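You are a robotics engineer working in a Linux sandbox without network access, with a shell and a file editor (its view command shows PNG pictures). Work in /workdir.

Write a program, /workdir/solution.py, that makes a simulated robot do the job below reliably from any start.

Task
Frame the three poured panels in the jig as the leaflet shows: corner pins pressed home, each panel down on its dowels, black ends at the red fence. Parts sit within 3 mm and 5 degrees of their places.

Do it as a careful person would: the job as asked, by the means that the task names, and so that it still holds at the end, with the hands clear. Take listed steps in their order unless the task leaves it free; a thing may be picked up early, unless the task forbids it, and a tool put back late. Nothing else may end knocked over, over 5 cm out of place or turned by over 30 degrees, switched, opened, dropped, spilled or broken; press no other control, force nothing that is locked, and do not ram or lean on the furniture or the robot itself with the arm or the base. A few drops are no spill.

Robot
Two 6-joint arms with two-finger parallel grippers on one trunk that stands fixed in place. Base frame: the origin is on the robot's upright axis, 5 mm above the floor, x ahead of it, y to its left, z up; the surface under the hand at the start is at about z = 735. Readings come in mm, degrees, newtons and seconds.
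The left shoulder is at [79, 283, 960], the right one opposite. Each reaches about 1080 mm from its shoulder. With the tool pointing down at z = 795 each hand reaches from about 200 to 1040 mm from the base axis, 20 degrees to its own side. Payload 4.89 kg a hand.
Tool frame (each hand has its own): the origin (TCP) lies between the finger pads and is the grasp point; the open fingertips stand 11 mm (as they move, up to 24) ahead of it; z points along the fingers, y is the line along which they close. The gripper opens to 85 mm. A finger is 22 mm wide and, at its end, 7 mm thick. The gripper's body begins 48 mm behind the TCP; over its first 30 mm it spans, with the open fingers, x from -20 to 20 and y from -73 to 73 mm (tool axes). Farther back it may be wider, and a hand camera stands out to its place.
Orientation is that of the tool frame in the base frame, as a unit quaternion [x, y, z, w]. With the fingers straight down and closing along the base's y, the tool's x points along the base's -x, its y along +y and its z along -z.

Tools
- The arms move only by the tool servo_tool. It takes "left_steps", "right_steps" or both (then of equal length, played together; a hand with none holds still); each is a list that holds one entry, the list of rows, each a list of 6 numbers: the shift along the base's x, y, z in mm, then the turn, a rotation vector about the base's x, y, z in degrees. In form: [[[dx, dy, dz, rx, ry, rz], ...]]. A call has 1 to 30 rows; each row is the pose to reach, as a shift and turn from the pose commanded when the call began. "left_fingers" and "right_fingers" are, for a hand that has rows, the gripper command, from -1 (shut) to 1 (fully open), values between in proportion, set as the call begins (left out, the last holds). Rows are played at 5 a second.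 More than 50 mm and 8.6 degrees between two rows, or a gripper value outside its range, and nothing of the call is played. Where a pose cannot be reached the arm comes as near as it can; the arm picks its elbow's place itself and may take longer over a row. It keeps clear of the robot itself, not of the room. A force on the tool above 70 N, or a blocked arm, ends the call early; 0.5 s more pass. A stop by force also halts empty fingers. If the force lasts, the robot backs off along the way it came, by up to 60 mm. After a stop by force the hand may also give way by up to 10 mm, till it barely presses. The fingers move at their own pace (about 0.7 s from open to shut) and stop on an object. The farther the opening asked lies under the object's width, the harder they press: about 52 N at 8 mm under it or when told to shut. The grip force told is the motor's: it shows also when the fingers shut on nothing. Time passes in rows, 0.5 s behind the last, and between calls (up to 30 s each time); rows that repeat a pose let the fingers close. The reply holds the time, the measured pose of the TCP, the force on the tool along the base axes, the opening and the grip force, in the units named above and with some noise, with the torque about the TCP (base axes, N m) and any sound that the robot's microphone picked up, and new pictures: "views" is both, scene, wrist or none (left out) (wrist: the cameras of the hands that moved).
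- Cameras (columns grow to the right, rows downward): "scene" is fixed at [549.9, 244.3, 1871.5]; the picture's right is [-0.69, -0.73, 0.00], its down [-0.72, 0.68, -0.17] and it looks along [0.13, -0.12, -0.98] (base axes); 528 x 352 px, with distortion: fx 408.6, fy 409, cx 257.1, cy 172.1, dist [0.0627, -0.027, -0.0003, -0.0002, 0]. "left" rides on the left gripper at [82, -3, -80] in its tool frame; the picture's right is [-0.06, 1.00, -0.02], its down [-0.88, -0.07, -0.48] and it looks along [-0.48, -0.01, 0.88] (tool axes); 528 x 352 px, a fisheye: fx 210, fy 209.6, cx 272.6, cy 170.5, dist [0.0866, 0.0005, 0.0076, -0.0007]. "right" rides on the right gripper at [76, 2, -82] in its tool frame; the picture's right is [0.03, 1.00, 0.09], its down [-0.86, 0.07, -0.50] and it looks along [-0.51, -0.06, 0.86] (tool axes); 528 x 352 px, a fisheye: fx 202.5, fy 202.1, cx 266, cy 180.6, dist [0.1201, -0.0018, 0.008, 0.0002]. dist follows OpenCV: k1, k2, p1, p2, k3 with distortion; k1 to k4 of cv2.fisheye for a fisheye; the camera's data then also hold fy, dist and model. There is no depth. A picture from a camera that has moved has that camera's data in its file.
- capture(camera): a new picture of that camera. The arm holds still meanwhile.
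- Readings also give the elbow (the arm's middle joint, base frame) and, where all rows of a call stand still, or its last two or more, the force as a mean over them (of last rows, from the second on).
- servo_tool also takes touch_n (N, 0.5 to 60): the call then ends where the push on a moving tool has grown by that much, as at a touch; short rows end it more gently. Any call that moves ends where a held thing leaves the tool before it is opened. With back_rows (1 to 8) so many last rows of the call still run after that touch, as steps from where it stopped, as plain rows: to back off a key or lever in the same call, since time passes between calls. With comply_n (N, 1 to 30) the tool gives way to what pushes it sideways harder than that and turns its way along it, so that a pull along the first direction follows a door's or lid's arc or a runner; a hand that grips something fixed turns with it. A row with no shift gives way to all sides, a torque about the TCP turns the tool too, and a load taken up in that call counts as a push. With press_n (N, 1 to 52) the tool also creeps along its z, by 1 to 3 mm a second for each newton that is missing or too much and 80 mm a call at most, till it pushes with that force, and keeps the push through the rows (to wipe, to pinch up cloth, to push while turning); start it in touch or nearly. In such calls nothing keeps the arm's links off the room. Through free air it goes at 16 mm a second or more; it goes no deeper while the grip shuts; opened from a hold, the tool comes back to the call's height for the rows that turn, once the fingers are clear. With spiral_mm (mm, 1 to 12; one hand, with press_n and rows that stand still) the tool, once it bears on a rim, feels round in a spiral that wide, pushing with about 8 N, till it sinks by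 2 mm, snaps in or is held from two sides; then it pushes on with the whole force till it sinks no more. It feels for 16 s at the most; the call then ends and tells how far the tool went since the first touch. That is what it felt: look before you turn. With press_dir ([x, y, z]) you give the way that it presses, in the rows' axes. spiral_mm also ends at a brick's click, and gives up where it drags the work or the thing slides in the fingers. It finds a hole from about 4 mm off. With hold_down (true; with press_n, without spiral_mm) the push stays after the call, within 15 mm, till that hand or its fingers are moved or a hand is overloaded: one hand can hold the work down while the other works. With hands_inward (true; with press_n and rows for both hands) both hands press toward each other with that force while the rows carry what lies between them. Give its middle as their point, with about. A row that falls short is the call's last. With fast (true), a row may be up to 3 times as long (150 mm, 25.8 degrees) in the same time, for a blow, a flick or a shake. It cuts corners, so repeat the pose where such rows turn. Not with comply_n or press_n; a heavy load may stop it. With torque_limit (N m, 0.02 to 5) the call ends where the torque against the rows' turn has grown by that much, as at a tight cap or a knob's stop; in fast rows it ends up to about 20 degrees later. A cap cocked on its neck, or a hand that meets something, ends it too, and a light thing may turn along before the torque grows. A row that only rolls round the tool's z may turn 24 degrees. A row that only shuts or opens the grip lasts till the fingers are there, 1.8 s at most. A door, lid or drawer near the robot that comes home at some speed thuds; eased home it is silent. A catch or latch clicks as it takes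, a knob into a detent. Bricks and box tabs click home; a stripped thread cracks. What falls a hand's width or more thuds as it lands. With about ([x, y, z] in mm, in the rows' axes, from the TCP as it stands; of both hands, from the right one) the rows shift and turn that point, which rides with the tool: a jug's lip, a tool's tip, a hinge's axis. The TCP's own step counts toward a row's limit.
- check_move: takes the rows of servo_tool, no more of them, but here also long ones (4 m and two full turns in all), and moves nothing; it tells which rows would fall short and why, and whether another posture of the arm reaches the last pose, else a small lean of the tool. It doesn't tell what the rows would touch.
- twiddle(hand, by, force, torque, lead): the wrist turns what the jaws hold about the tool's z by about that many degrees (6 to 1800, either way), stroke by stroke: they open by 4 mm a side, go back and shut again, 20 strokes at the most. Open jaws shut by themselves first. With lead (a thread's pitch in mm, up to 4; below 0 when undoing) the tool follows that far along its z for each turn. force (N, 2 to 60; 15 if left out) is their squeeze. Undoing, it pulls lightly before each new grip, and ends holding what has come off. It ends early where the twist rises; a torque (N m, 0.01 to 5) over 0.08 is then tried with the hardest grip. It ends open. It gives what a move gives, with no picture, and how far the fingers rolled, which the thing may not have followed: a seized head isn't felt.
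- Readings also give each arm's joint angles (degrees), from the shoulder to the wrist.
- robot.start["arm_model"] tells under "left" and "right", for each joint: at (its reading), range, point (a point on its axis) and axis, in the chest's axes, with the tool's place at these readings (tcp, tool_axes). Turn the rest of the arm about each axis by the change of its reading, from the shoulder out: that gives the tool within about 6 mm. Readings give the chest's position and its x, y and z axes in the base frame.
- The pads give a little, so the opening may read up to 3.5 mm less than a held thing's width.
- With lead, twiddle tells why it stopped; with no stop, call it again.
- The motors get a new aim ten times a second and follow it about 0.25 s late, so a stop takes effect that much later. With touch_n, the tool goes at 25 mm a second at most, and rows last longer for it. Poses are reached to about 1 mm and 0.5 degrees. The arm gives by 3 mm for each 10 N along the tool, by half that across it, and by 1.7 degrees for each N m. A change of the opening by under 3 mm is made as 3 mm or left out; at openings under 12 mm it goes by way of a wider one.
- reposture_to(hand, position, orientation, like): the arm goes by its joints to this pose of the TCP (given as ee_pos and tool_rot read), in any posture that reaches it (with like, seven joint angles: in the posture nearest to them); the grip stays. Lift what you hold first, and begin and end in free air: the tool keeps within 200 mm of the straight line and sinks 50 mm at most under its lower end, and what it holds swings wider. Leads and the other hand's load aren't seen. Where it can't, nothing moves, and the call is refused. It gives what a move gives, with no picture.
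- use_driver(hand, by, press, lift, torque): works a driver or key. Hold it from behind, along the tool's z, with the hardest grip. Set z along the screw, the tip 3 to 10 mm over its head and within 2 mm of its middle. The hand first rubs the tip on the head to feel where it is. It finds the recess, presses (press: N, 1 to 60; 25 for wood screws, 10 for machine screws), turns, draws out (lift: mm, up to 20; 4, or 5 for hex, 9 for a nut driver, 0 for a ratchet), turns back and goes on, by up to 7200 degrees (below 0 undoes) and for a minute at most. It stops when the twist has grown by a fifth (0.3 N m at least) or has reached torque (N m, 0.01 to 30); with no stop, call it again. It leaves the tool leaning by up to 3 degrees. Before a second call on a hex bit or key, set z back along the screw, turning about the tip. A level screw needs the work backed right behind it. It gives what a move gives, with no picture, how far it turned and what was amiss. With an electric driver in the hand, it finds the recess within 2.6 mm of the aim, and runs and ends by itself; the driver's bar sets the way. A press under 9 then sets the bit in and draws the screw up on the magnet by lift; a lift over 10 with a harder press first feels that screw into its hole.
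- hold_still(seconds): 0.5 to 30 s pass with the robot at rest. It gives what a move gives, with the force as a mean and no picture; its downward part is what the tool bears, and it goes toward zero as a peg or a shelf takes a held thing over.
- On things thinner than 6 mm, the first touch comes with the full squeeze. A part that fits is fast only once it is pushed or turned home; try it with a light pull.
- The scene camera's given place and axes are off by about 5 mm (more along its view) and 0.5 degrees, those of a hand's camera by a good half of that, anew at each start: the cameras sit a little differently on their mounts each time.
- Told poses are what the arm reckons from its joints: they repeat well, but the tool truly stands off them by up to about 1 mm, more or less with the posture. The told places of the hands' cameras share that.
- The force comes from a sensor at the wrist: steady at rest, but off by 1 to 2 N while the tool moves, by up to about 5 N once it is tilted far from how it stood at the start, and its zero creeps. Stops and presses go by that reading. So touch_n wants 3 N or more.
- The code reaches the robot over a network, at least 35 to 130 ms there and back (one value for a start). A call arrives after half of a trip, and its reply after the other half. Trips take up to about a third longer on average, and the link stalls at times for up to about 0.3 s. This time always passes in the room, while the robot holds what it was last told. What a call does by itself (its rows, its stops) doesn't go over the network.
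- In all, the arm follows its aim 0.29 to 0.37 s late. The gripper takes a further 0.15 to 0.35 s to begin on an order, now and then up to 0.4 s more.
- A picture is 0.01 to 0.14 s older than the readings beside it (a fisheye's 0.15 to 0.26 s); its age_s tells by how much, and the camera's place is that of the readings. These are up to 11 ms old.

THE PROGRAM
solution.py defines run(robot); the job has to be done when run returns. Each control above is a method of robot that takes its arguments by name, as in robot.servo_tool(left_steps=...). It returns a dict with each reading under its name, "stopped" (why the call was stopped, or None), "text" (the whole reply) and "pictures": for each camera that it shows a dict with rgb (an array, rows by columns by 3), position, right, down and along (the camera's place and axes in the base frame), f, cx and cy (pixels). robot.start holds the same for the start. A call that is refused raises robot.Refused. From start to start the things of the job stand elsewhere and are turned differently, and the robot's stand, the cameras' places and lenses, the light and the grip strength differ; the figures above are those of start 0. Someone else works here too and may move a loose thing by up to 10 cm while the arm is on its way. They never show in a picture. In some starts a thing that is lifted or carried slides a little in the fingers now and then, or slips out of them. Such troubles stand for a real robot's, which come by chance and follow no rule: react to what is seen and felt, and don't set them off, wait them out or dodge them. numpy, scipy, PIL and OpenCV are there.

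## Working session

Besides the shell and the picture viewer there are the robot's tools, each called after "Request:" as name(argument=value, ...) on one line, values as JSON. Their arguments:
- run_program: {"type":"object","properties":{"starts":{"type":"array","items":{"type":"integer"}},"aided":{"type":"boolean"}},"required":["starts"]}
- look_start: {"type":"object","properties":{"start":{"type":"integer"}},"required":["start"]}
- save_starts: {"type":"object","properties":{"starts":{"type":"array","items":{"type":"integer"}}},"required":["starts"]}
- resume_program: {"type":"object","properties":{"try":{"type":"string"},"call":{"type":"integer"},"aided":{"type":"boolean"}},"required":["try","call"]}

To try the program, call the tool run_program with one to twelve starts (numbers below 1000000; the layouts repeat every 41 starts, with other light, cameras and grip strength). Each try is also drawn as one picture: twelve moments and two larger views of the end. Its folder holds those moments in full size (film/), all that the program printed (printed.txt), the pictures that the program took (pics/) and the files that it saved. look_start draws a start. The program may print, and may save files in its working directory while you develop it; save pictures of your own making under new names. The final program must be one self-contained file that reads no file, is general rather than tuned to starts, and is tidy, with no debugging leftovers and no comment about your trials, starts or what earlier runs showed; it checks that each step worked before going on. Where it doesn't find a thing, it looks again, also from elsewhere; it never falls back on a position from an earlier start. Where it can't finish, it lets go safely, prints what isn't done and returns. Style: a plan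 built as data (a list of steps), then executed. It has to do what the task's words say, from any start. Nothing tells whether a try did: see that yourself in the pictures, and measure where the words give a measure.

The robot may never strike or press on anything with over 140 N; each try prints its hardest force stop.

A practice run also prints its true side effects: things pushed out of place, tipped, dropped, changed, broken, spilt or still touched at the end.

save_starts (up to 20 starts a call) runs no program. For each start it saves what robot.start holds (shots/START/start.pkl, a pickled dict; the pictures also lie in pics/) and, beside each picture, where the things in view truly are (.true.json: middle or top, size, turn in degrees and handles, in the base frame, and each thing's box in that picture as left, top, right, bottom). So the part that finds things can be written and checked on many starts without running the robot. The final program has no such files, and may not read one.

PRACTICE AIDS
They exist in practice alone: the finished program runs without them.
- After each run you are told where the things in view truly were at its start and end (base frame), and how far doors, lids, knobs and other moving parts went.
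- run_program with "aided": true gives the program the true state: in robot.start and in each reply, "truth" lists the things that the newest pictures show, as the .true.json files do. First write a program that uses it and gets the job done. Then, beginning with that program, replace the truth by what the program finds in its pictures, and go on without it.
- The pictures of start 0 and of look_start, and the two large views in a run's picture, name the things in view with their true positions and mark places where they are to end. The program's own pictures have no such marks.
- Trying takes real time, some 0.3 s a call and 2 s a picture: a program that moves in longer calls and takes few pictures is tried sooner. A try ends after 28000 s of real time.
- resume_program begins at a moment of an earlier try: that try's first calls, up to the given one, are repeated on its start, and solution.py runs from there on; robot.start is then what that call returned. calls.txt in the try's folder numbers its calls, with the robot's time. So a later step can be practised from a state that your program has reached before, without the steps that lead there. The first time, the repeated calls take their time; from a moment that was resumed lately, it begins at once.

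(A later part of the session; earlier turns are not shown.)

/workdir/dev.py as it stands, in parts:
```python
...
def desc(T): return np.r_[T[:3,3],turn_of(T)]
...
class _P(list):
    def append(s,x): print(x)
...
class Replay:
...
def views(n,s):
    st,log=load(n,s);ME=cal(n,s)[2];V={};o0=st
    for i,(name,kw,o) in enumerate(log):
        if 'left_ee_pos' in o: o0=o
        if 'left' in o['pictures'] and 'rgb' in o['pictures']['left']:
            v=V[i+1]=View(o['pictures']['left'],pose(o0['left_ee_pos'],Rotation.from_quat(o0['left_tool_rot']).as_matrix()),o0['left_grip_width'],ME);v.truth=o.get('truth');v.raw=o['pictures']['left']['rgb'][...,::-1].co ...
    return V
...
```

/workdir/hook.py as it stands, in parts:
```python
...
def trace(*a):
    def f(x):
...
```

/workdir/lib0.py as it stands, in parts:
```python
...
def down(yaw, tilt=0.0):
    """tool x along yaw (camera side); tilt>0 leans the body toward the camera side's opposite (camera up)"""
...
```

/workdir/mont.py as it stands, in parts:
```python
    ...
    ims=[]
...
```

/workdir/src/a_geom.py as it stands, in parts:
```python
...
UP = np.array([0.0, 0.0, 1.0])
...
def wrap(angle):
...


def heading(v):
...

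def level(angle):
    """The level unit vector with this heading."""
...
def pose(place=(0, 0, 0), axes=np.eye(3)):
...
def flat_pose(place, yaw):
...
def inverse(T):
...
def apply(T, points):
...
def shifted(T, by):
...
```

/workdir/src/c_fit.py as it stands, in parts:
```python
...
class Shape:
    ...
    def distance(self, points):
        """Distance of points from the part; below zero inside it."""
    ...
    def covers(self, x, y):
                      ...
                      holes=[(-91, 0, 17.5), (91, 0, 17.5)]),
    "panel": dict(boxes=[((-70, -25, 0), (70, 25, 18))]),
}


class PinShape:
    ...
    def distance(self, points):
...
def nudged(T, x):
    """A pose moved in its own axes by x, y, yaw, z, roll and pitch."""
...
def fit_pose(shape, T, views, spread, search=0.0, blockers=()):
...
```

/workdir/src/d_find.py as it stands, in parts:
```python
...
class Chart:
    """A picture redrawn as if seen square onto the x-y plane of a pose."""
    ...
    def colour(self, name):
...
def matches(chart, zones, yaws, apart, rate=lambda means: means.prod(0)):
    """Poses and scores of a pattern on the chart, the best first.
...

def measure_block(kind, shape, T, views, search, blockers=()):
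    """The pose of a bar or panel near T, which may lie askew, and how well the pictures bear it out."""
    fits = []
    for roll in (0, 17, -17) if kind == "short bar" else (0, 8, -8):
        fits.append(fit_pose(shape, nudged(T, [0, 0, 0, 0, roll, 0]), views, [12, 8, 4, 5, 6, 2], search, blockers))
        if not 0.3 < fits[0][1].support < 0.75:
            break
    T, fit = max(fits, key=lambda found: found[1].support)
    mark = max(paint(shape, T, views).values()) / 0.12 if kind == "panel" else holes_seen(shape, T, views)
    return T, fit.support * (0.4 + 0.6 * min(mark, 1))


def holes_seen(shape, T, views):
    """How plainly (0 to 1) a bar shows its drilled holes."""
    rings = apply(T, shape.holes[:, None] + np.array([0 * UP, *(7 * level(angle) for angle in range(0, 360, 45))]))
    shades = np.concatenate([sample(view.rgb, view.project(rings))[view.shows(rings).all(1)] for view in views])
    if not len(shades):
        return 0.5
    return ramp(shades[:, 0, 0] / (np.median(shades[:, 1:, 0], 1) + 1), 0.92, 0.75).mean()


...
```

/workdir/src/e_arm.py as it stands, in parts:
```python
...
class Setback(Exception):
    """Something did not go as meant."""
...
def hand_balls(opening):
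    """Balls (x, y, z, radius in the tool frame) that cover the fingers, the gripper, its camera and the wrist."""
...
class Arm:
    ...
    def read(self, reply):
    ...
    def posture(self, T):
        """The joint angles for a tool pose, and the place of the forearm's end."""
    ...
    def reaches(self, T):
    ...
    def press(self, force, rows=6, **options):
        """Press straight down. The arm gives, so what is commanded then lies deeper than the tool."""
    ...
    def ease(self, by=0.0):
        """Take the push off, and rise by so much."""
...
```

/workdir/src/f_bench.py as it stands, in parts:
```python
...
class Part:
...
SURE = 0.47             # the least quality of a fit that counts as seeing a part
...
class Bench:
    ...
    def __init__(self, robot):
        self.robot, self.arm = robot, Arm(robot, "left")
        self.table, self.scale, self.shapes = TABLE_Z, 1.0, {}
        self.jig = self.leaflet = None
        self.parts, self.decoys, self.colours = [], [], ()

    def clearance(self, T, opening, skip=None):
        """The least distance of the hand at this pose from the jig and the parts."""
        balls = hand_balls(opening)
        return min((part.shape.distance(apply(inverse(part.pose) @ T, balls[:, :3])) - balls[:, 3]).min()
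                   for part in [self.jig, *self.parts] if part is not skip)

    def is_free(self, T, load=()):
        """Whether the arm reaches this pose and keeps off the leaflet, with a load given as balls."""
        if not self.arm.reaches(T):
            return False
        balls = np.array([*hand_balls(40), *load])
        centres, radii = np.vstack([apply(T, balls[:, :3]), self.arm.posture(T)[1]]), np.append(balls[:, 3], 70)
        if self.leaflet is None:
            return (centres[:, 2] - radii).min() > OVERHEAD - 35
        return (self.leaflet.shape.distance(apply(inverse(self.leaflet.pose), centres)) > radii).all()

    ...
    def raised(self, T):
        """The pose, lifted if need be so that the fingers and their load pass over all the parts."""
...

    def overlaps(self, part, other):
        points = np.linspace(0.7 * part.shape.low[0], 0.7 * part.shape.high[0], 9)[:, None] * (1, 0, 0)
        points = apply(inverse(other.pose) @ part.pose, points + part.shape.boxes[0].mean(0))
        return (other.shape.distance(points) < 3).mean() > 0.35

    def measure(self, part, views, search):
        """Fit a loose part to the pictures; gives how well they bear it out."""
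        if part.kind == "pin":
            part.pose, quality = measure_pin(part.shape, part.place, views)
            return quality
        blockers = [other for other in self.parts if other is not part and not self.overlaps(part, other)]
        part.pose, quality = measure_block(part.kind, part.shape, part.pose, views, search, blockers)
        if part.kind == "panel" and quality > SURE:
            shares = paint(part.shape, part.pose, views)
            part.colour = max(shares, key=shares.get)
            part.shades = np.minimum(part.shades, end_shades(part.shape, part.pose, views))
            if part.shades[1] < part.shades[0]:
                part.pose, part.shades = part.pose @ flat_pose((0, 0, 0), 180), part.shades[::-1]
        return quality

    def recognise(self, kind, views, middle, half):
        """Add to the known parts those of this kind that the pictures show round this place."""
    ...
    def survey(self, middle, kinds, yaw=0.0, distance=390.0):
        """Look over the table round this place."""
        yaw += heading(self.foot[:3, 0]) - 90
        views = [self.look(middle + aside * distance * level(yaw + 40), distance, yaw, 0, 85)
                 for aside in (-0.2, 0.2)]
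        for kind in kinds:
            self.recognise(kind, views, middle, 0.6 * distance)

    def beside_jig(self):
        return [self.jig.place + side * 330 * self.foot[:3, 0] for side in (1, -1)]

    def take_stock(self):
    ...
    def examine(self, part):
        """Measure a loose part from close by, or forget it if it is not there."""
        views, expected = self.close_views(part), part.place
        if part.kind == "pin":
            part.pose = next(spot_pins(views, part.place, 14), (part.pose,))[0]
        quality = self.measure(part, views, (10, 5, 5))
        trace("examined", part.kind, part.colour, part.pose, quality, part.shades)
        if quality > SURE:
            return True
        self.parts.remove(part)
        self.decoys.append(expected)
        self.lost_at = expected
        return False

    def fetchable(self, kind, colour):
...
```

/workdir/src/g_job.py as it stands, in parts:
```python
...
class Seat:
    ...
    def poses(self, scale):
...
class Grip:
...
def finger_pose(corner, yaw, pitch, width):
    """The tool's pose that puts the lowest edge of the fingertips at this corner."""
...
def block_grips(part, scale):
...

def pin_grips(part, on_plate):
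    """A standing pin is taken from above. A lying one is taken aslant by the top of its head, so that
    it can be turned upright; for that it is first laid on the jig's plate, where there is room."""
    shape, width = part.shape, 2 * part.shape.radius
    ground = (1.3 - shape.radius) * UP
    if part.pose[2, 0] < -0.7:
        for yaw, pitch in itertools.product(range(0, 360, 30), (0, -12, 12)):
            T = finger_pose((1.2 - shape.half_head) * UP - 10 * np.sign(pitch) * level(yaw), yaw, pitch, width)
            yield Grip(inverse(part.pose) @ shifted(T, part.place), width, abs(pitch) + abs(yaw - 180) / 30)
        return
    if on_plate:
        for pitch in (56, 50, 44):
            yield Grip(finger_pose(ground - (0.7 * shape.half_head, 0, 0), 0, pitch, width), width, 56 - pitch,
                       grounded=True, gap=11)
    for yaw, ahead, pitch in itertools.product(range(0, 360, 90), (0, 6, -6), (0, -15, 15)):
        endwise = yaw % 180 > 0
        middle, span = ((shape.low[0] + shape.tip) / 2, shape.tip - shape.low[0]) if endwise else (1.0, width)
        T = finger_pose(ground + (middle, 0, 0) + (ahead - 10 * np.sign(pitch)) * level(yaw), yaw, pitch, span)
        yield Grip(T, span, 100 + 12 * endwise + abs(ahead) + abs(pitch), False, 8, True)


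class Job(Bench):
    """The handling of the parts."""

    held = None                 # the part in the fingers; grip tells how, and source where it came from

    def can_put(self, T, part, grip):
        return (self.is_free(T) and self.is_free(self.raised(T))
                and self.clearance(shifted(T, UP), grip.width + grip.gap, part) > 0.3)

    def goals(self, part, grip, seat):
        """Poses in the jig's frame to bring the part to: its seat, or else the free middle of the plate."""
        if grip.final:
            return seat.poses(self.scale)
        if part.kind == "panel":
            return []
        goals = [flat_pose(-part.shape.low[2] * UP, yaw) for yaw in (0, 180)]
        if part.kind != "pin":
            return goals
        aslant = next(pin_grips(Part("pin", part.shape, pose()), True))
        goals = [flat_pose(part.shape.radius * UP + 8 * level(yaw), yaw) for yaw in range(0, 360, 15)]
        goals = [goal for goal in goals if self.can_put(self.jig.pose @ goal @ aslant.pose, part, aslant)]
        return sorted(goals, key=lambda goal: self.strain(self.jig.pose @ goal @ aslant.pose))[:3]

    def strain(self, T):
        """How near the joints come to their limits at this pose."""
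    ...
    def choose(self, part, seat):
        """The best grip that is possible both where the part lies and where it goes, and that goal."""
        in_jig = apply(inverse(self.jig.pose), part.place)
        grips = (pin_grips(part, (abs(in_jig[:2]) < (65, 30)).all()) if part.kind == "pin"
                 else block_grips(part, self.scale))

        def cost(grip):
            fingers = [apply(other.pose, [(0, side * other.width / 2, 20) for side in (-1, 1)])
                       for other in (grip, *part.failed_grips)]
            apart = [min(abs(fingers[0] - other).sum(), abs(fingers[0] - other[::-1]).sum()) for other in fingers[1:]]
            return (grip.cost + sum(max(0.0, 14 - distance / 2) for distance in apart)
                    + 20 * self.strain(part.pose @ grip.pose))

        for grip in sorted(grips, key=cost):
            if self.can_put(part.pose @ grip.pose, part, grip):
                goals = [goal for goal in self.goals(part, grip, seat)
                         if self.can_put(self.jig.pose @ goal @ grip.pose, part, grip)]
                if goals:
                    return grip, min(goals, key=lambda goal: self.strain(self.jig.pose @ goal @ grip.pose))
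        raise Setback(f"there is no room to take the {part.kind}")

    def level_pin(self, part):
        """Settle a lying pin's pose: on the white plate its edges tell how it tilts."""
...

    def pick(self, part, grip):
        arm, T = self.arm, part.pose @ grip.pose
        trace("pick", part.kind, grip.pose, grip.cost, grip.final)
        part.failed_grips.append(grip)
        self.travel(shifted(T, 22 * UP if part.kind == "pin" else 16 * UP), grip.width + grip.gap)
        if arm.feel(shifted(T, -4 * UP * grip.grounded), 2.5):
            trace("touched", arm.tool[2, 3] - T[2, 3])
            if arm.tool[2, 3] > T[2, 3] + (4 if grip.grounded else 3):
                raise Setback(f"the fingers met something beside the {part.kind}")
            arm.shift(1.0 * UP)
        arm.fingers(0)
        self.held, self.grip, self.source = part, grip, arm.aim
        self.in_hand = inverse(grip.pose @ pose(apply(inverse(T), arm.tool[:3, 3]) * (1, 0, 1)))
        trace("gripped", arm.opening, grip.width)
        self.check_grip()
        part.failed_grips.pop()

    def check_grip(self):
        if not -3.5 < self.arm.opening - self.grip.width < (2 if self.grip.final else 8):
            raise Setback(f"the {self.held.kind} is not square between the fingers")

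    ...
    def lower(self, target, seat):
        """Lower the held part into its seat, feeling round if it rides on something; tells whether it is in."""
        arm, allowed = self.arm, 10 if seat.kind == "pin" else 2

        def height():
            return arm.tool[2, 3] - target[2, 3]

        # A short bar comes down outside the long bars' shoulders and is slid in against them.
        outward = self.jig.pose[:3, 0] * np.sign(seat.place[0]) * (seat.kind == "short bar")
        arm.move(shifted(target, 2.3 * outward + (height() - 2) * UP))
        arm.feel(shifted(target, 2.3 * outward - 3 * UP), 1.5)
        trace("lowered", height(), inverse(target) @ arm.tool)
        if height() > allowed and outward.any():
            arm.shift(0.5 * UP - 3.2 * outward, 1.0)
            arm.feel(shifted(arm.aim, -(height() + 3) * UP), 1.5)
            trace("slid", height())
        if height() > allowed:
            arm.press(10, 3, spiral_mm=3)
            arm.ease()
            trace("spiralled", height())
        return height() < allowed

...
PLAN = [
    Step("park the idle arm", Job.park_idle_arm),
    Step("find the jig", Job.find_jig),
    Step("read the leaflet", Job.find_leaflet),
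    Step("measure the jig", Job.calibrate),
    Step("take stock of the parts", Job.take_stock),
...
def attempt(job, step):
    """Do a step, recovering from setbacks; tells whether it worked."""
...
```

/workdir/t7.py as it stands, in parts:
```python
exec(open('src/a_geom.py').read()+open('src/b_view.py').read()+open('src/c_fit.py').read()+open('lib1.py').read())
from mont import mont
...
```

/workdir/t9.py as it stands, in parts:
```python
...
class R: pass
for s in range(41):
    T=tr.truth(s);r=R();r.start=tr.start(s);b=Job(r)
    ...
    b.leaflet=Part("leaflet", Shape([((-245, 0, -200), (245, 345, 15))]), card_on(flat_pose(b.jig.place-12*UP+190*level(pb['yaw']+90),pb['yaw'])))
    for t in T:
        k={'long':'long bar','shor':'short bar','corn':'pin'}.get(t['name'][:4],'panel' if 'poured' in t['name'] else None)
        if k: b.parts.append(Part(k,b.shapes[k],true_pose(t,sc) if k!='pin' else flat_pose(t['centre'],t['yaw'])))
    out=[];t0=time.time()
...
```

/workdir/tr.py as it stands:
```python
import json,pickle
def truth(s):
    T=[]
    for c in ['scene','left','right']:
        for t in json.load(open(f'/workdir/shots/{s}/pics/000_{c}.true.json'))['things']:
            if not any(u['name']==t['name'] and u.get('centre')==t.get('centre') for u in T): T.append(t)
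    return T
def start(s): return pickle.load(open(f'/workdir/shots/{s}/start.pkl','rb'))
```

View /workdir/o.png

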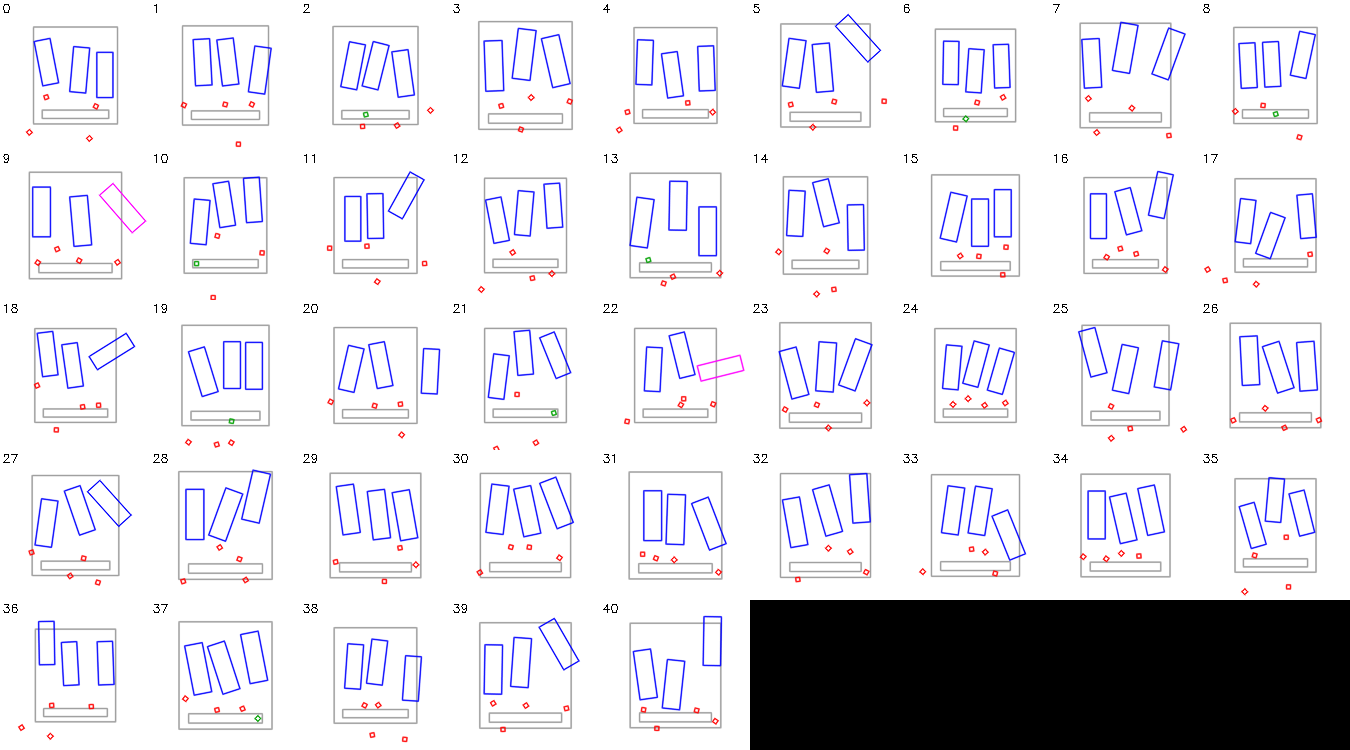

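```bash
cd /workdir && cat > ed.py <<'E'
def sub(f,a,b):
    f='/workdir/src/'+f;s=open(f).read()
    assert s.count(a)==1,(f,s.count(a),a[:60]);open(f,'w').write(s.replace(a,b))
def between(f,a,b,new):
    f='/workdir/src/'+f;s=open(f).read()
    assert s.count(a)==1,(f,s.count(a),a[:60]);i=s.index(a);j=s.index(b,i+1) if b else len(s)
    open(f,'w').write(s[:i]+new+s[j:])
E
cat > e1.py <<'E'
from ed import *
sub('c_fit.py','''    "panel": dict(boxes=[((-70, -25, 0), (70, 25, 18))]),
''','''    "panel": dict(boxes=[((-70, -25, 0), (70, 25, 18))]),
    "board": dict(boxes=[((-130, -150, 0), (130, 150, 6)), ((-103, -133, 6), (103, -107, 25))],
                  holes=[(x, -120, 24.5) for x in (-90, -30, 30, 90)]),
''')
sub('d_find.py','''def measure_block(''','''def spot_board(views, shape, middle):
    """Likely poses of the board with the pins' rack, either way round."""
    charts = [Chart(view, pose(middle + 6 * UP), 350, 4) for view in views]
    green = np.max([chart.colour("green") for chart in charts], 0)
    wood = np.max([chart.colour("wood") for chart in charts], 0)
    zones = [(wood, lambda x, y: shape.covers(x, y) & ~shape.covers(1.15 * x, 1.15 * y)),
             (green, lambda x, y: shape.covers(0.88 * x, 0.88 * y) & ~shape.covers(x, y)), (1 - green, shape.covers)]
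    return (T @ flat_pose(-6 * UP, yaw) for T, _ in matches(charts[0], zones, range(0, 180, 3), 8) for yaw in (0, 180))


def measure_block(''')
sub('d_find.py','"""How plainly (0 to 1) a bar shows its drilled holes."""','"""How plainly (0 to 1) a thing shows its drilled holes."""')
sub('f_bench.py','self.jig = self.leaflet = None','self.jig = self.leaflet = self.board = None')
between('f_bench.py','    def clearance(','    def is_free','''    def distance(self, points, skip=None):
        """The distance of points from the table and the things known to be on it."""
        things = [thing for thing in (self.jig, self.board, *self.parts) if thing and thing is not skip]
        return np.min([points[..., 2] - self.table,
                       *(thing.shape.distance(apply(inverse(thing.pose), points)) for thing in things)], 0)

    def clearance(self, T, opening, skip=None):
        """The room round the hand at this pose."""
        balls = hand_balls(opening)
        return (self.distance(apply(T, balls[:, :3]), skip) - balls[:, 3]).min()

''')
sub('f_bench.py','''    def overlaps(self''','''    def follow_board(self, views, guesses, search):
        """Take the best of these guesses for the pose of the board with the rack, if one is borne out."""
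        shape, fits = self.shapes["board"], []
        for guess in guesses:
            T, fit = fit_pose(shape, guess, views, [search, search, 3, 0.01, 0.001, 0.001], search, self.parts)
            fits.append((fit.support * holes_seen(shape, T, views), T))
        quality, T = max(fits, key=lambda found: found[0], default=(0, None))
        trace("board", T, quality, [round(float(q), 2) for q, _ in fits])
        if quality > 0.35:
            self.board = Part("board", shape, T)

    def is_on_plate(self, place):
        """Whether a place is in the free middle of the jig."""
        return (abs(apply(inverse(self.jig.pose), place)[:2]) < (65, 30)).all()

    def settle_pin(self, part, views):
        """Put a lying pin's pose on the ground. On the white plate its edges also tell if its tip hangs down."""
        shape, yaw = part.shape, heading(part.pose[:3, 0])
        depths = np.arange(0, shape.radius + 4.5, 0.25)
        solid = depths[self.distance(part.place - depths[:, None] * UP, part) <= 0]
        part.pose = flat_pose(part.place + (shape.radius - min(solid, default=shape.radius)) * UP, yaw)
        if self.is_on_plate(part.place):
            fits = [fit_pose(shape, nudged(part.pose, [0, 0, 0, 0.06 * pitch, 0, pitch]), views,
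                             [2, 2, 10, 0.3, 0.01, 1.5], 2) for pitch in (0, 14)]
            T, fit = max(fits, key=lambda found: found[1].support)
            trace("settled", T, [round(float(f.support), 2) for _, f in fits])
            part.pose = T if fit.support > SURE else part.pose

    def overlaps(self''')
sub('f_bench.py','''            self.recognise(kind, views, middle, 0.6 * distance)
''','''            self.recognise(kind, views, middle, 0.6 * distance)
        if "pin" in kinds:
            guesses = spot_board(views, self.shapes["board"], np.array([*middle[:2], self.table]))
            self.follow_board(views, itertools.islice(guesses, 4), 10)
''')
sub('f_bench.py','''        if quality > SURE:
            return True
        self.parts.remove(part)
        self.decoys.append(expected)
        self.lost_at = expected
        return False
''','''        if quality <= SURE:
            self.parts.remove(part)
            self.decoys.append(expected)
            self.lost_at = expected
        elif part.kind == "pin" and abs(part.pose[2, 0]) < 0.7:
            if self.board and np.linalg.norm(self.board.place - part.place) < 230:
                self.follow_board(views, [self.board.pose], 4)
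            self.settle_pin(part, views)
        return quality > SURE
''')
between('g_job.py','def pin_grips','class Job','''def pin_grips(part, on_plate):
    """A standing pin is taken from above. A lying one is taken aslant by the top of its head, so that
    it can be turned upright; for that it is first laid on the jig's plate, where there is room."""
    shape, width = part.shape, 2 * part.shape.radius
    levelled = inverse(part.pose) @ flat_pose(part.place, heading(part.pose[:3, 1]) - 90)
    if part.pose[2, 0] < -0.7:
        for yaw, ahead, pitch in itertools.product(range(0, 360, 15), (0, 5, -5), (0, -12, 12)):
            corner = (1.2 - shape.half_head) * UP + (ahead - 10 * np.sign(pitch)) * level(yaw)
            yield Grip(levelled @ finger_pose(corner, yaw, pitch, width), width, abs(pitch) + abs(ahead))
        return
    ground = (1.3 - shape.radius) * UP
    for pitch in (56, 50, 44) if on_plate else ():
        T = finger_pose(ground - (0.7 * shape.half_head, 0, 0), 0, pitch, width)
        yield Grip(levelled @ T, width, 56 - pitch, gap=11, grounded=True)
    for yaw, ahead, pitch in itertools.product(range(0, 360, 15), (0, 4, -4, 8, -8), (0, -15, 15)):
        across = shape.solids @ level(yaw + 90)
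        middle = (across.min() + across.max()) / 2 * level(yaw + 90)
        T = finger_pose(ground + middle + (ahead + level(yaw)[0] - 10 * np.sign(pitch)) * level(yaw), yaw, pitch, width)
        askew = (0, 4, 25, 20, 14, 12, 10)[int(abs(wrap(2 * yaw))) // 30]       # square or endwise holds best
        yield Grip(levelled @ T, np.ptp(across), 100 + askew + abs(ahead) + abs(pitch), False, 8, True)


''')
between('g_job.py','    def can_put(','    def goals(','''    def can_reach(self, T):
        return self.is_free(T) and self.is_free(self.raised(T))

    def can_put(self, T, part, grip):
        proud = 7 if part.kind == "pin" and grip.final else 1.5
        return self.can_reach(T) and self.clearance(shifted(T, proud * UP), grip.width + 8, part) > 0.3

''')
between('g_job.py','''        in_jig = apply(inverse(self.jig.pose), part.place)''','    def pick(','''        grips = pin_grips(part, self.is_on_plate(part.place)) if part.kind == "pin" else block_grips(part, self.scale)

        def cost(grip):
            T = part.pose @ grip.pose
            room = self.clearance(shifted(T, 2 * UP), grip.width + grip.gap, part) if self.can_reach(T) else -np.inf
            if room < -2:
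                return np.inf
            fingers = [apply(other.pose, [(0, side * other.width / 2, 20) for side in (-1, 1)])
                       for other in (grip, *part.failed_grips)]
            apart = [min(abs(fingers[0] - other).sum(), abs(fingers[0] - other[::-1]).sum()) for other in fingers[1:]]
            return (grip.cost + sum(max(0.0, 14 - distance / 2) for distance in apart)
                    + 20 * self.strain(T) + 15 * max(0.0, 2.5 - room))

        for price, grip in sorted(((cost(grip), grip) for grip in grips), key=lambda item: item[0]):
            goals = [goal for goal in (self.goals(part, grip, seat) if price < np.inf else ())
                     if self.can_put(self.jig.pose @ goal @ grip.pose, part, grip)]
            if goals:
                return grip, min(goals, key=lambda goal: self.strain(self.jig.pose @ goal @ grip.pose))
        raise Setback(f"there is no room to take the {part.kind}")

''')
sub('g_job.py','''            if part.kind == "pin":
                self.level_pin(part)
''','')
sub('g_job.py','''        if not -3.5 < self.arm.opening - self.grip.width < (2 if self.grip.final else 8):
''','''        width = self.grip.width
        least, most = (width - 3.5, width + 2) if self.grip.final else (3, width + 8)
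        if not least < self.arm.opening < most:
''')
sub('g_job.py','''        if height() > allowed:
            arm.press(10, 3, spiral_mm=3)
            arm.ease()
            trace("spiralled", height())
''','''        for options in ({}, {"spiral_mm": 3}):
            if height() > allowed:
                arm.press(10, 4, **options)
                arm.ease()
                trace("spiralled", height())
''')
E
python3 e1.py && sh build.sh && sed -i "s/^    for t in T:$/    b.board=Part('board',b.shapes['board'],flat_pose([*pb['centre'][:2],b.table],pb['yaw']))\n    for t in T:/; s/else flat_pose(t\['centre'\],t\['yaw'\])))/else flat_pose(t['centre'],t['yaw'])))/" t9.py && python3 t9.py 2>&1 | awk '/999|Error|^[0-3] /' ; cat > t12.py <<'E'
from t11 import *
for s in (0,1):
    r=Replay(11,s,25);job=Job(r);dev.TRACE=[]
    for step in PLAN[:5]: attempt(job,step)
    print(*[l for l in dev.TRACE if 'board' in l],sep='\n')
E
python3 t12.py
```

```text
0 lo1 sh9 lo1 sh1 pa1 pa1 pa1 pi100 pi100 pi118 pi100 0 0 0 0 9.8
1 lo1 sh10 lo1 sh1 pa1 pa1 pa1 pi100 pi100 pi100 pi100 0 0 0 0 9.6
2 lo1 sh1 lo1 sh1 pa1 pa1 pa1 pi108 pi104 pi104 pi100 0 0 0 0 12.5
3 lo1 sh11 lo1 sh1 pa1 pa1 pa1 pi100 pi110 pi100 pi100 0 0 0 0 9.6
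19 lo1 sh11 lo1 sh1 pa999 pa1 pa1 pi100 pi100 pi112 pi100 0 0 0 0 9.2
[21] board [ 543.44 -199.59  734.25 -123.45    0.      0.  ] 0.807 [0.0, 0.81, 0.0, 0.81]
[25] board [ 965.94  330.31  734.25 -128.81   -0.     -0.  ] 0.037 [0.0, 0.04, 0.04, 0.0]
[21] board [ 529.93 -228.1   731.77 -126.82    0.     -0.  ] 0.841 [0.0, 0.84, 0.0, 0.84]
[25] board [921.31 228.19 731.77  44.61   0.     0.  ] 0.0 [0.0, 0.0, 0.0, 0.0]
```

```bash
cd /workdir && sed 's/for s in range(41):/for s in (19,):/' t9.py > t12.py && cat >> t12.py <<'E'
p=[p for p in b.parts if p.kind=='panel'][0];print(desc(p.pose),b.arm.base,np.linalg.norm((p.place-b.arm.base)[:2]))
seat=PLAN[13].arguments[0]
for g in block_grips(p,sc):
    T=p.pose@g.pose
    if g.gap==9 and b.arm.reaches(T) and g.cost<160:
        G=b.jig.pose@seat.poses(sc)[0]@g.pose
        print(round(g.cost),g.pose[:3,3],b.can_reach(T),round(b.clearance(T,g.width+9,p),1),b.can_put(G,p,g),b.arm.posture(T)[0])
E
python3 t12.py | head -20
```

```text
19 lo1 sh11 lo1 sh1 pa999 pa1 pa1 pi100 pi100 pi112 pi100 0 0 0 0 9.0
[ 450.   -349.    739.97    0.      0.    135.  ] [ 59.9 419.9 959.9] 862.1979007165351
65 [-41.94   0.    29.29] True 4.1 False [ 55.09  61.56  64.89 156.07  95.02   8.76]
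55 [-45.99   0.    29.06] True 4.1 False [ 54.57  63.12  55.78 138.64  93.26   9.  ]
45 [-49.95   0.    28.14] True 4.1 True [ 54.07  67.41  42.56 119.85  91.57   8.94]
35 [-52.68   0.    26.54] False 4.1 True [53.63 76.71 20.49 97.2  90.    8.63]
57 [-24.38   0.    29.29] True 4.1 False [ 55.32  59.61  69.15 158.36  95.14   8.96]
47 [-28.44   0.    29.06] True 4.1 False [ 54.78  60.81  60.64 141.18  93.33   9.2 ]
37 [-32.39   0.    28.14] True 4.1 True [ 54.26  64.45  48.68 123.    91.6    9.12]
27 [-35.12   0.    26.54] True 4.1 True [ 53.8   71.53  31.14 102.67  90.     8.8 ]
48 [-6.83  0.   29.29] True 4.1 False [ 55.56  57.78  73.19 160.55  95.26   9.17]
38 [-10.88   0.    29.06] True 4.1 False [ 55.    58.67  65.16 143.55  93.4    9.4 ]
28 [-14.83   0.    28.14] True 4.1 False [ 54.46  61.8   54.14 125.8   91.64   9.32]
18 [-17.56   0.    26.54] True 4.1 True [ 53.97  67.69  39.02 106.71  90.     8.97]
39 [10.73  0.   29.29] True 4.1 False [ 55.82  56.05  77.03 162.64  95.38   9.4 ]
29 [ 6.68  0.   29.06] True 4.1 False [ 55.22  56.66  69.41 145.78  93.48   9.62]
19 [ 2.73  0.   28.14] True 4.1 False [ 54.66  59.38  59.12 128.36  91.67   9.52]
9 [ 0.    0.   26.54] True 4.1 True [ 54.16  64.48  45.59 110.07  90.     9.16]
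1 [-2.73  0.   28.14] True 4.1 True [53.7  73.83 24.19 88.13 88.49  8.57]
48 [28.29  0.   29.29] True 4.1 False [ 56.08  54.41  80.71 164.65  95.52   9.63]
```

Request:
run_program(starts=[0,2,6,9], aided=true)

```text
start 0: the program ran to its end; ended at 451 s after 160 calls; force stops 0; side effects: none; picture: runs/012_start0/film.png
truly, at the start (base frame, mm): framing jig middle [729.0, 86.0, 744.0], turned -118.0 degrees; long frame bar middle [951.0, 317.0, 750.0], turned 136.0 degrees; short frame bar middle [1000.0, 442.0, 750.0], turned -35.0 degrees; long frame bar middle [896.0, 268.0, 750.0], turned 138.0 degrees; short frame bar middle [993.0, 371.0, 750.0], turned 135.0 degrees; teal poured panel middle [494.0, -275.0, 749.0], turned -124.0 degrees; pink poured panel middle [549.0, -221.0, 749.0], turned -129.0 degrees; purple poured panel middle [624.0, -151.0, 749.0], turned -113.0 degrees; corner pin middle [537.0, -92.0, 747.0], turned -107.0 degrees; corner pin middle [478.0, 9.0, 741.0], turned 95.0 degrees; corner pin middle [431.0, -200.0, 747.0], turned 32.0 degrees; corner pin middle [362.0, -130.0, 741.0], turned -78.0 degrees; panel board middle [542.0, -201.0, 747.0], turned -124.0 degrees; frame bar board middle [962.0, 338.0, 738.0], turned -129.0 degrees; yellow towel middle [765.0, -400.0, 759.0], its own corners [[713.0, -309.0, 757.0], [697.0, -426.0, 736.0], [852.0, -449.0, 736.0], [759.0, -310.0, 736.0]], 19% lying open
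truly, at the end (base frame, mm): framing jig middle [728.0, 86.0, 744.0], turned -118.0 degrees; long frame bar middle [952.0, 321.0, 750.0], turned 137.0 degrees; short frame bar middle [1000.0, 442.0, 750.0], turned -35.0 degrees; long frame bar middle [670.0, 155.0, 760.0], turned -100.0 degrees; short frame bar middle [993.0, 371.0, 750.0], turned 135.0 degrees; teal poured panel middle [494.0, -275.0, 749.0], turned -124.0 degrees; pink poured panel middle [549.0, -221.0, 749.0], turned -129.0 degrees; purple poured panel middle [624.0, -151.0, 749.0], turned -113.0 degrees; corner pin middle [537.0, -92.0, 747.0], turned -107.0 degrees; corner pin middle [478.0, 9.0, 741.0], turned 95.0 degrees; corner pin middle [431.0, -200.0, 747.0], turned 32.0 degrees; corner pin middle [362.0, -130.0, 741.0], turned -78.0 degrees; frame bar board middle [962.0, 338.0, 738.0], turned -129.0 degrees; teal t-shirt middle [1194.0, 194.0, 767.0], its own corners (two of the hem, then the upper outer ends) [[1129.0, 239.0, 736.0], [1191.0, 202.0, 736.0], [1171.0, 86.0, 736.0], [1199.0, 288.0, 736.0]], the middle of its top edge [1245.0, 124.0, 740.0], 20% lying open; quarter marker middle [1175.0, 452.0, 751.0], turned 51.0 degrees; quarter marker middle [1209.0, 425.0, 751.0], turned 51.0 degrees
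Setback (seat the long bar at the fence): stopped in row 19 (left hand): the held thing left the tool; the commanded pose is now the measured one
Setback (seat the long bar at the fence): the long bar does not go into its seat
Setback (seat the long bar at the fence): the arm fell short
Setback while recovering: the arm fell short
Setback (seat the long bar at the fence): the long bar does not go into its seat
Setback (seat the long bar at the fence): the long bar does not go into its seat
Setback (seat the long bar at the fence): the arm fell short
Setback while recovering: the arm fell short
Not done: seat the long bar at the fence; seat the far long bar; seat the left short bar; seat the right short bar; seat the near left pin; seat the far left pin; seat the near right pin; seat the far right pin; seat the left panel; seat the middle panel; seat the right panel; withdraw the hand

start 2: the program ran to its end; ended at 766 s after 348 calls; force stops 0; side effects: none; picture: runs/012_start2/film.png
truly, at the start (base frame, mm): framing jig middle [491.0, 464.0, 756.0], turned -95.0 degrees; long frame bar middle [503.0, 739.0, 761.0], turned 177.0 degrees; short frame bar middle [585.0, 893.0, 756.0], turned 173.0 degrees; long frame bar middle [491.0, 659.0, 761.0], turned 178.0 degrees; short frame bar middle [529.0, 814.0, 761.0], turned 170.0 degrees; teal poured panel middle [443.0, 90.0, 761.0], turned -89.0 degrees; pink poured panel middle [476.0, 169.0, 761.0], turned -111.0 degrees; purple poured panel middle [484.0, 236.0, 761.0], turned -108.0 degrees; corner pin middle [300.0, 230.0, 754.0], turned 177.0 degrees; corner pin middle [334.0, 216.0, 767.0], turned 95.0 degrees; corner pin middle [290.0, 127.0, 759.0], turned 113.0 degrees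; corner pin middle [323.0, 22.0, 753.0], turned -49.0 degrees; yellow towel middle [765.0, 74.0, 771.0], its own corners [[670.0, 120.0, 768.0], [724.0, 13.0, 748.0], [865.0, 82.0, 748.0], [710.0, 144.0, 748.0]], 19% lying open; panel board middle [447.0, 173.0, 759.0], turned -97.0 degrees; frame bar board middle [503.0, 752.0, 750.0], turned -93.0 degrees
truly, at the end (base frame, mm): framing jig middle [491.0, 462.0, 756.0], turned -93.0 degrees; long frame bar middle [565.0, 459.0, 767.0], turned 87.0 degrees; short frame bar middle [484.0, 341.0, 767.0], turned 177.0 degrees; long frame bar middle [416.0, 467.0, 767.0], turned -93.0 degrees; short frame bar middle [497.0, 584.0, 767.0], turned 177.0 degrees; teal poured panel middle [495.0, 531.0, 774.0], turned -93.0 degrees; pink poured panel middle [491.0, 463.0, 774.0], turned -93.0 degrees; purple poured panel middle [487.0, 395.0, 774.0], turned -93.0 degrees; corner pin middle [573.0, 336.0, 772.0], turned -76.0 degrees; corner pin middle [409.0, 589.0, 772.0], turned 152.0 degrees; corner pin middle [586.0, 579.0, 772.0], turned -104.0 degrees; corner pin middle [395.0, 346.0, 772.0], turned -90.0 degrees; framing leaflet middle [767.0, 406.0, 871.0], turned -106.0 degrees; frame bar board middle [503.0, 752.0, 750.0], turned -93.0 degrees; panel board middle [447.0, 173.0, 759.0], turned -97.0 degrees
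Setback (seat the left panel): stopped in row 4 (left hand): the held thing left the tool; the commanded pose is now the measured one
Setback (seat the middle panel): the fingers met something beside the panel
Done: the frame is pinned and the three panels are seated.

start 6: the program ran to its end; ended at 755 s after 344 calls; force stops 0; side effects: none; picture: runs/012_start6/film.png
truly, at the start (base frame, mm): framing jig middle [428.0, 496.0, 749.0], turned -83.0 degrees; long frame bar middle [410.0, 779.0, 755.0], turned -173.0 degrees; short frame bar middle [321.0, 935.0, 749.0], turned -175.0 degrees; long frame bar middle [378.0, 685.0, 755.0], turned -166.0 degrees; short frame bar middle [370.0, 852.0, 755.0], turned -163.0 degrees; purple poured panel middle [476.0, 101.0, 754.0], turned 82.0 degrees; teal poured panel middle [476.0, 182.0, 754.0], turned -104.0 degrees; pink poured panel middle [512.0, 249.0, 754.0], turned -101.0 degrees; corner pin middle [317.0, 269.0, 745.0], turned 168.0 degrees; corner pin middle [339.0, 234.0, 757.0], turned 133.0 degrees; corner pin middle [381.0, 192.0, 752.0], turned 66.0 degrees; corner pin middle [383.0, 113.0, 752.0], turned 18.0 degrees; yellow towel middle [739.0, 147.0, 765.0], its own corners [[640.0, 180.0, 762.0], [706.0, 82.0, 741.0], [837.0, 168.0, 741.0], [675.0, 210.0, 741.0]], 19% lying open; panel board middle [462.0, 183.0, 752.0], turned -100.0 degrees; frame bar board middle [387.0, 786.0, 743.0], turned -84.0 degrees
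truly, at the end (base frame, mm): framing jig middle [428.0, 499.0, 749.0], turned -83.0 degrees; long frame bar middle [498.0, 507.0, 760.0], turned 97.0 degrees; short frame bar middle [415.0, 613.0, 760.0], turned -173.0 degrees; long frame bar middle [358.0, 491.0, 760.0], turned -83.0 degrees; short frame bar middle [442.0, 385.0, 760.0], turned -173.0 degrees; purple poured panel middle [421.0, 564.0, 766.0], turned -83.0 degrees; teal poured panel middle [427.0, 499.0, 766.0], turned -83.0 degrees; pink poured panel middle [435.0, 435.0, 766.0], turned -83.0 degrees; corner pin middle [331.0, 603.0, 765.0], turned -72.0 degrees; corner pin middle [498.0, 623.0, 765.0], turned -130.0 degrees; corner pin middle [358.0, 375.0, 765.0], turned -53.0 degrees; corner pin middle [525.0, 395.0, 765.0], turned -88.0 degrees; framing leaflet middle [755.0, 526.0, 877.0], turned -83.0 degrees; frame bar board middle [387.0, 786.0, 743.0], turned -84.0 degrees; panel board middle [462.0, 183.0, 752.0], turned -100.0 degrees
Setback (seat the left short bar): the short bar is not square between the fingers
Setback (seat the middle panel): the panel does not go into its seat
Setback (seat the middle panel): the panel does not go into its seat
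Done: the frame is pinned and the three panels are seated.

start 9: the program ran to its end; ended at 512 s after 231 calls; force stops 0; side effects: none; picture: runs/012_start9/film.png
truly, at the start (base frame, mm): framing jig middle [602.0, 474.0, 750.0], turned -96.0 degrees; long frame bar middle [586.0, 772.0, 756.0], turned 171.0 degrees; short frame bar middle [611.0, 894.0, 756.0], turned -179.0 degrees; long frame bar middle [536.0, 685.0, 756.0], turned 176.0 degrees; short frame bar middle [603.0, 839.0, 756.0], turned 174.0 degrees; teal poured panel middle [592.0, 256.0, 756.0], turned -96.0 degrees; pink poured panel middle [578.0, 13.0, 756.0], turned 125.0 degrees; purple poured panel middle [553.0, 142.0, 756.0], turned -91.0 degrees; corner pin middle [442.0, 283.0, 753.0], turned 143.0 degrees; corner pin middle [476.0, 221.0, 753.0], turned -75.0 degrees; corner pin middle [435.0, 159.0, 753.0], turned 58.0 degrees; corner pin middle [418.0, 45.0, 753.0], turned 117.0 degrees; panel board middle [541.0, 159.0, 753.0], turned -96.0 degrees; frame bar board middle [599.0, 792.0, 743.0], turned -95.0 degrees
truly, at the end (base frame, mm): framing jig middle [599.0, 470.0, 750.0], turned -97.0 degrees; long frame bar middle [679.0, 459.0, 762.0], turned 83.0 degrees; short frame bar middle [582.0, 339.0, 762.0], turned 173.0 degrees; long frame bar middle [518.0, 480.0, 762.0], turned -97.0 degrees; short frame bar middle [615.0, 601.0, 762.0], turned 173.0 degrees; teal poured panel middle [592.0, 256.0, 756.0], turned -95.0 degrees; pink poured panel middle [578.0, 13.0, 756.0], turned 125.0 degrees; purple poured panel middle [553.0, 142.0, 756.0], turned -91.0 degrees; corner pin middle [519.0, 613.0, 768.0], turned 64.0 degrees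; corner pin middle [711.0, 589.0, 785.0], turned 34.0 degrees; corner pin middle [586.0, 455.0, 758.0], turned -177.0 degrees; corner pin middle [420.0, 46.0, 753.0], turned 38.0 degrees; teal t-shirt middle [903.0, 803.0, 772.0], its own corners (two of the hem, then the upper outer ends) [[824.0, 807.0, 742.0], [897.0, 808.0, 741.0], [941.0, 700.0, 741.0], [857.0, 886.0, 741.0]], the middle of its top edge [984.0, 772.0, 745.0], 20% lying open; framing leaflet middle [928.0, 413.0, 869.0], turned -113.0 degrees; frame bar board middle [599.0, 792.0, 743.0], turned -95.0 degrees; hour marker middle [814.0, 952.0, 754.0], turned 58.0 degrees
Setback (seat the near left pin): stopped in row 18 (left hand): the held thing left the tool; the commanded pose is now the measured one
Setback (seat the far left pin): the pin does not go into its seat
Setback (seat the far left pin): stopped in row 5 (left hand): the held thing left the tool; the commanded pose is now the measured one
Setback (seat the far left pin): the pin does not go home
Setback (seat the far left pin): there is no room to take the pin
Setback (seat the far left pin): there is no room to take the pin
Setback (seat the far left pin): there is no room to take the pin
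Not done: seat the far left pin; seat the near right pin; seat the far right pin; seat the left panel; seat the middle panel; seat the right panel; withdraw the hand
```

```bash
cd /workdir && cat > tt.py <<'E'
import sys,re
n,s,a,b=map(int,sys.argv[1:5])
for l in open(f'/workdir/runs/{n:03d}_start{s}/trace.txt'):
    m=re.match(r'\[(\d+)\]',l)
    if m and a<=int(m[1])<=b and (len(sys.argv)<6 or re.search(sys.argv[5],l)):
        l=re.sub(r'(\d{2,}\.\d)\d',r'\1',l).replace('[3. 3.]','').replace('the commanded pose is now the measured one','').replace('it sank and bears again, or is held from two sides; the comm','sank')
        print(re.sub(r' +',' ',l).replace('[ ','[').strip()[:150])
E
cat > pp.py <<'E'
from dev import *
n,s=map(int,sys.argv[1:3]);V=views(n,s);ims=[]
for k in map(int,sys.argv[3:]):
    k=max(j for j in V if j<=k);im=V[k].raw[10:300,90:440].copy();cv2.putText(im,str(k),(3,15),0,0.5,(0,255,255));ims.append(im)
while len(ims)>4 and len(ims)%4: ims.append(ims[0]*0)
cv2.imwrite('o.png',np.vstack([np.hstack(ims[i:i+4]) for i in range(0,len(ims),4)]))
E
python3 tt.py 12 0 26 95; python3 pp.py 12 0 37 42 50 160
```

```text
[29] examined long bar [896.6 269.3 740.8 137.6 0.15 1.06] 0.933
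[29] pick long bar [30.5 -14.6 34.2 0. -10. 180. ] 1.0 True
[32] gripped 21.1 21.28
[33] SETBACK stopped in row 19 (left hand): the held thing left the tool;
[35] STEP seat the long bar at the fence
[39] examined long bar [663.2 109.3 773.9 -117.3 -0.27 1.97] 0.142
[43] examined long bar [951.1 318.8 740.3 136.2 0.17 0.9 ] 0.905
[43] pick long bar [-30.5 -14.6 34.2 180. -10. 180. ] 1.0 True
[46] gripped 21.1 21.28
[49] jig [0.18 0.7 0. -0.05 0. 0. ] 0.686 246
[49] in hand [0.7 -0.19 -0.08 -0.11 -0. -0.12] 0.538 90
[51] lowered 23.06 [4.14 -0.32 -22.6 -0.22 -0.1 -0.07]
[52] press 10 {} [665.3 154.9 802.9] 10.6 None
[53] spiralled 22.86
[54] press 10 {'spiral_mm': 3} [667.1 153.7 803.1] 6.1 None
[55] spiralled 23.06
[58] jig [0.21 -0.55 0. 0.05 0. 0. ] 0.708 248
[58] in hand [-0.1 -0.61 -0.01 -0.13 -0.01 -0.1 ] 0.603 90
[60] lowered 22.86 [4.4 1.45 -22.4 -0.08 0.25 -0.22]
[61] press 10 {} [667.4 154. 803.1] 8.6 None
[62] spiralled 22.86
[63] press 10 {'spiral_mm': 3} [669. 152.3 802.8] 6.3 None
[64] spiralled 22.86
[65] SETBACK the long bar does not go into its seat
[70] STEP seat the long bar at the fence
[74] examined long bar [950.7 319.9 740.7 136.5 0.29 1.03] 0.907
[74] pick long bar [-30.5 -14.6 34.2 180. -10. 180. ] 1.0 True
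[77] gripped 21.1 21.28
[79] SETBACK the arm fell short
[84] STEP seat the long bar at the fence
[88] examined long bar [951.9 320.1 740.2 136.6 0.19 0.87] 0.894
[88] pick long bar [-30.5 -14.6 34.2 180. -10. 180. ] 1.0 True
[91] gripped 21.1 21.28
[94] jig [-0.24 0.17 0. -0.07 0. 0. ] 0.697 250
[94] in hand [0.81 -0.49 -0.09 -0.1 0. -0.05] 0.617 89
```

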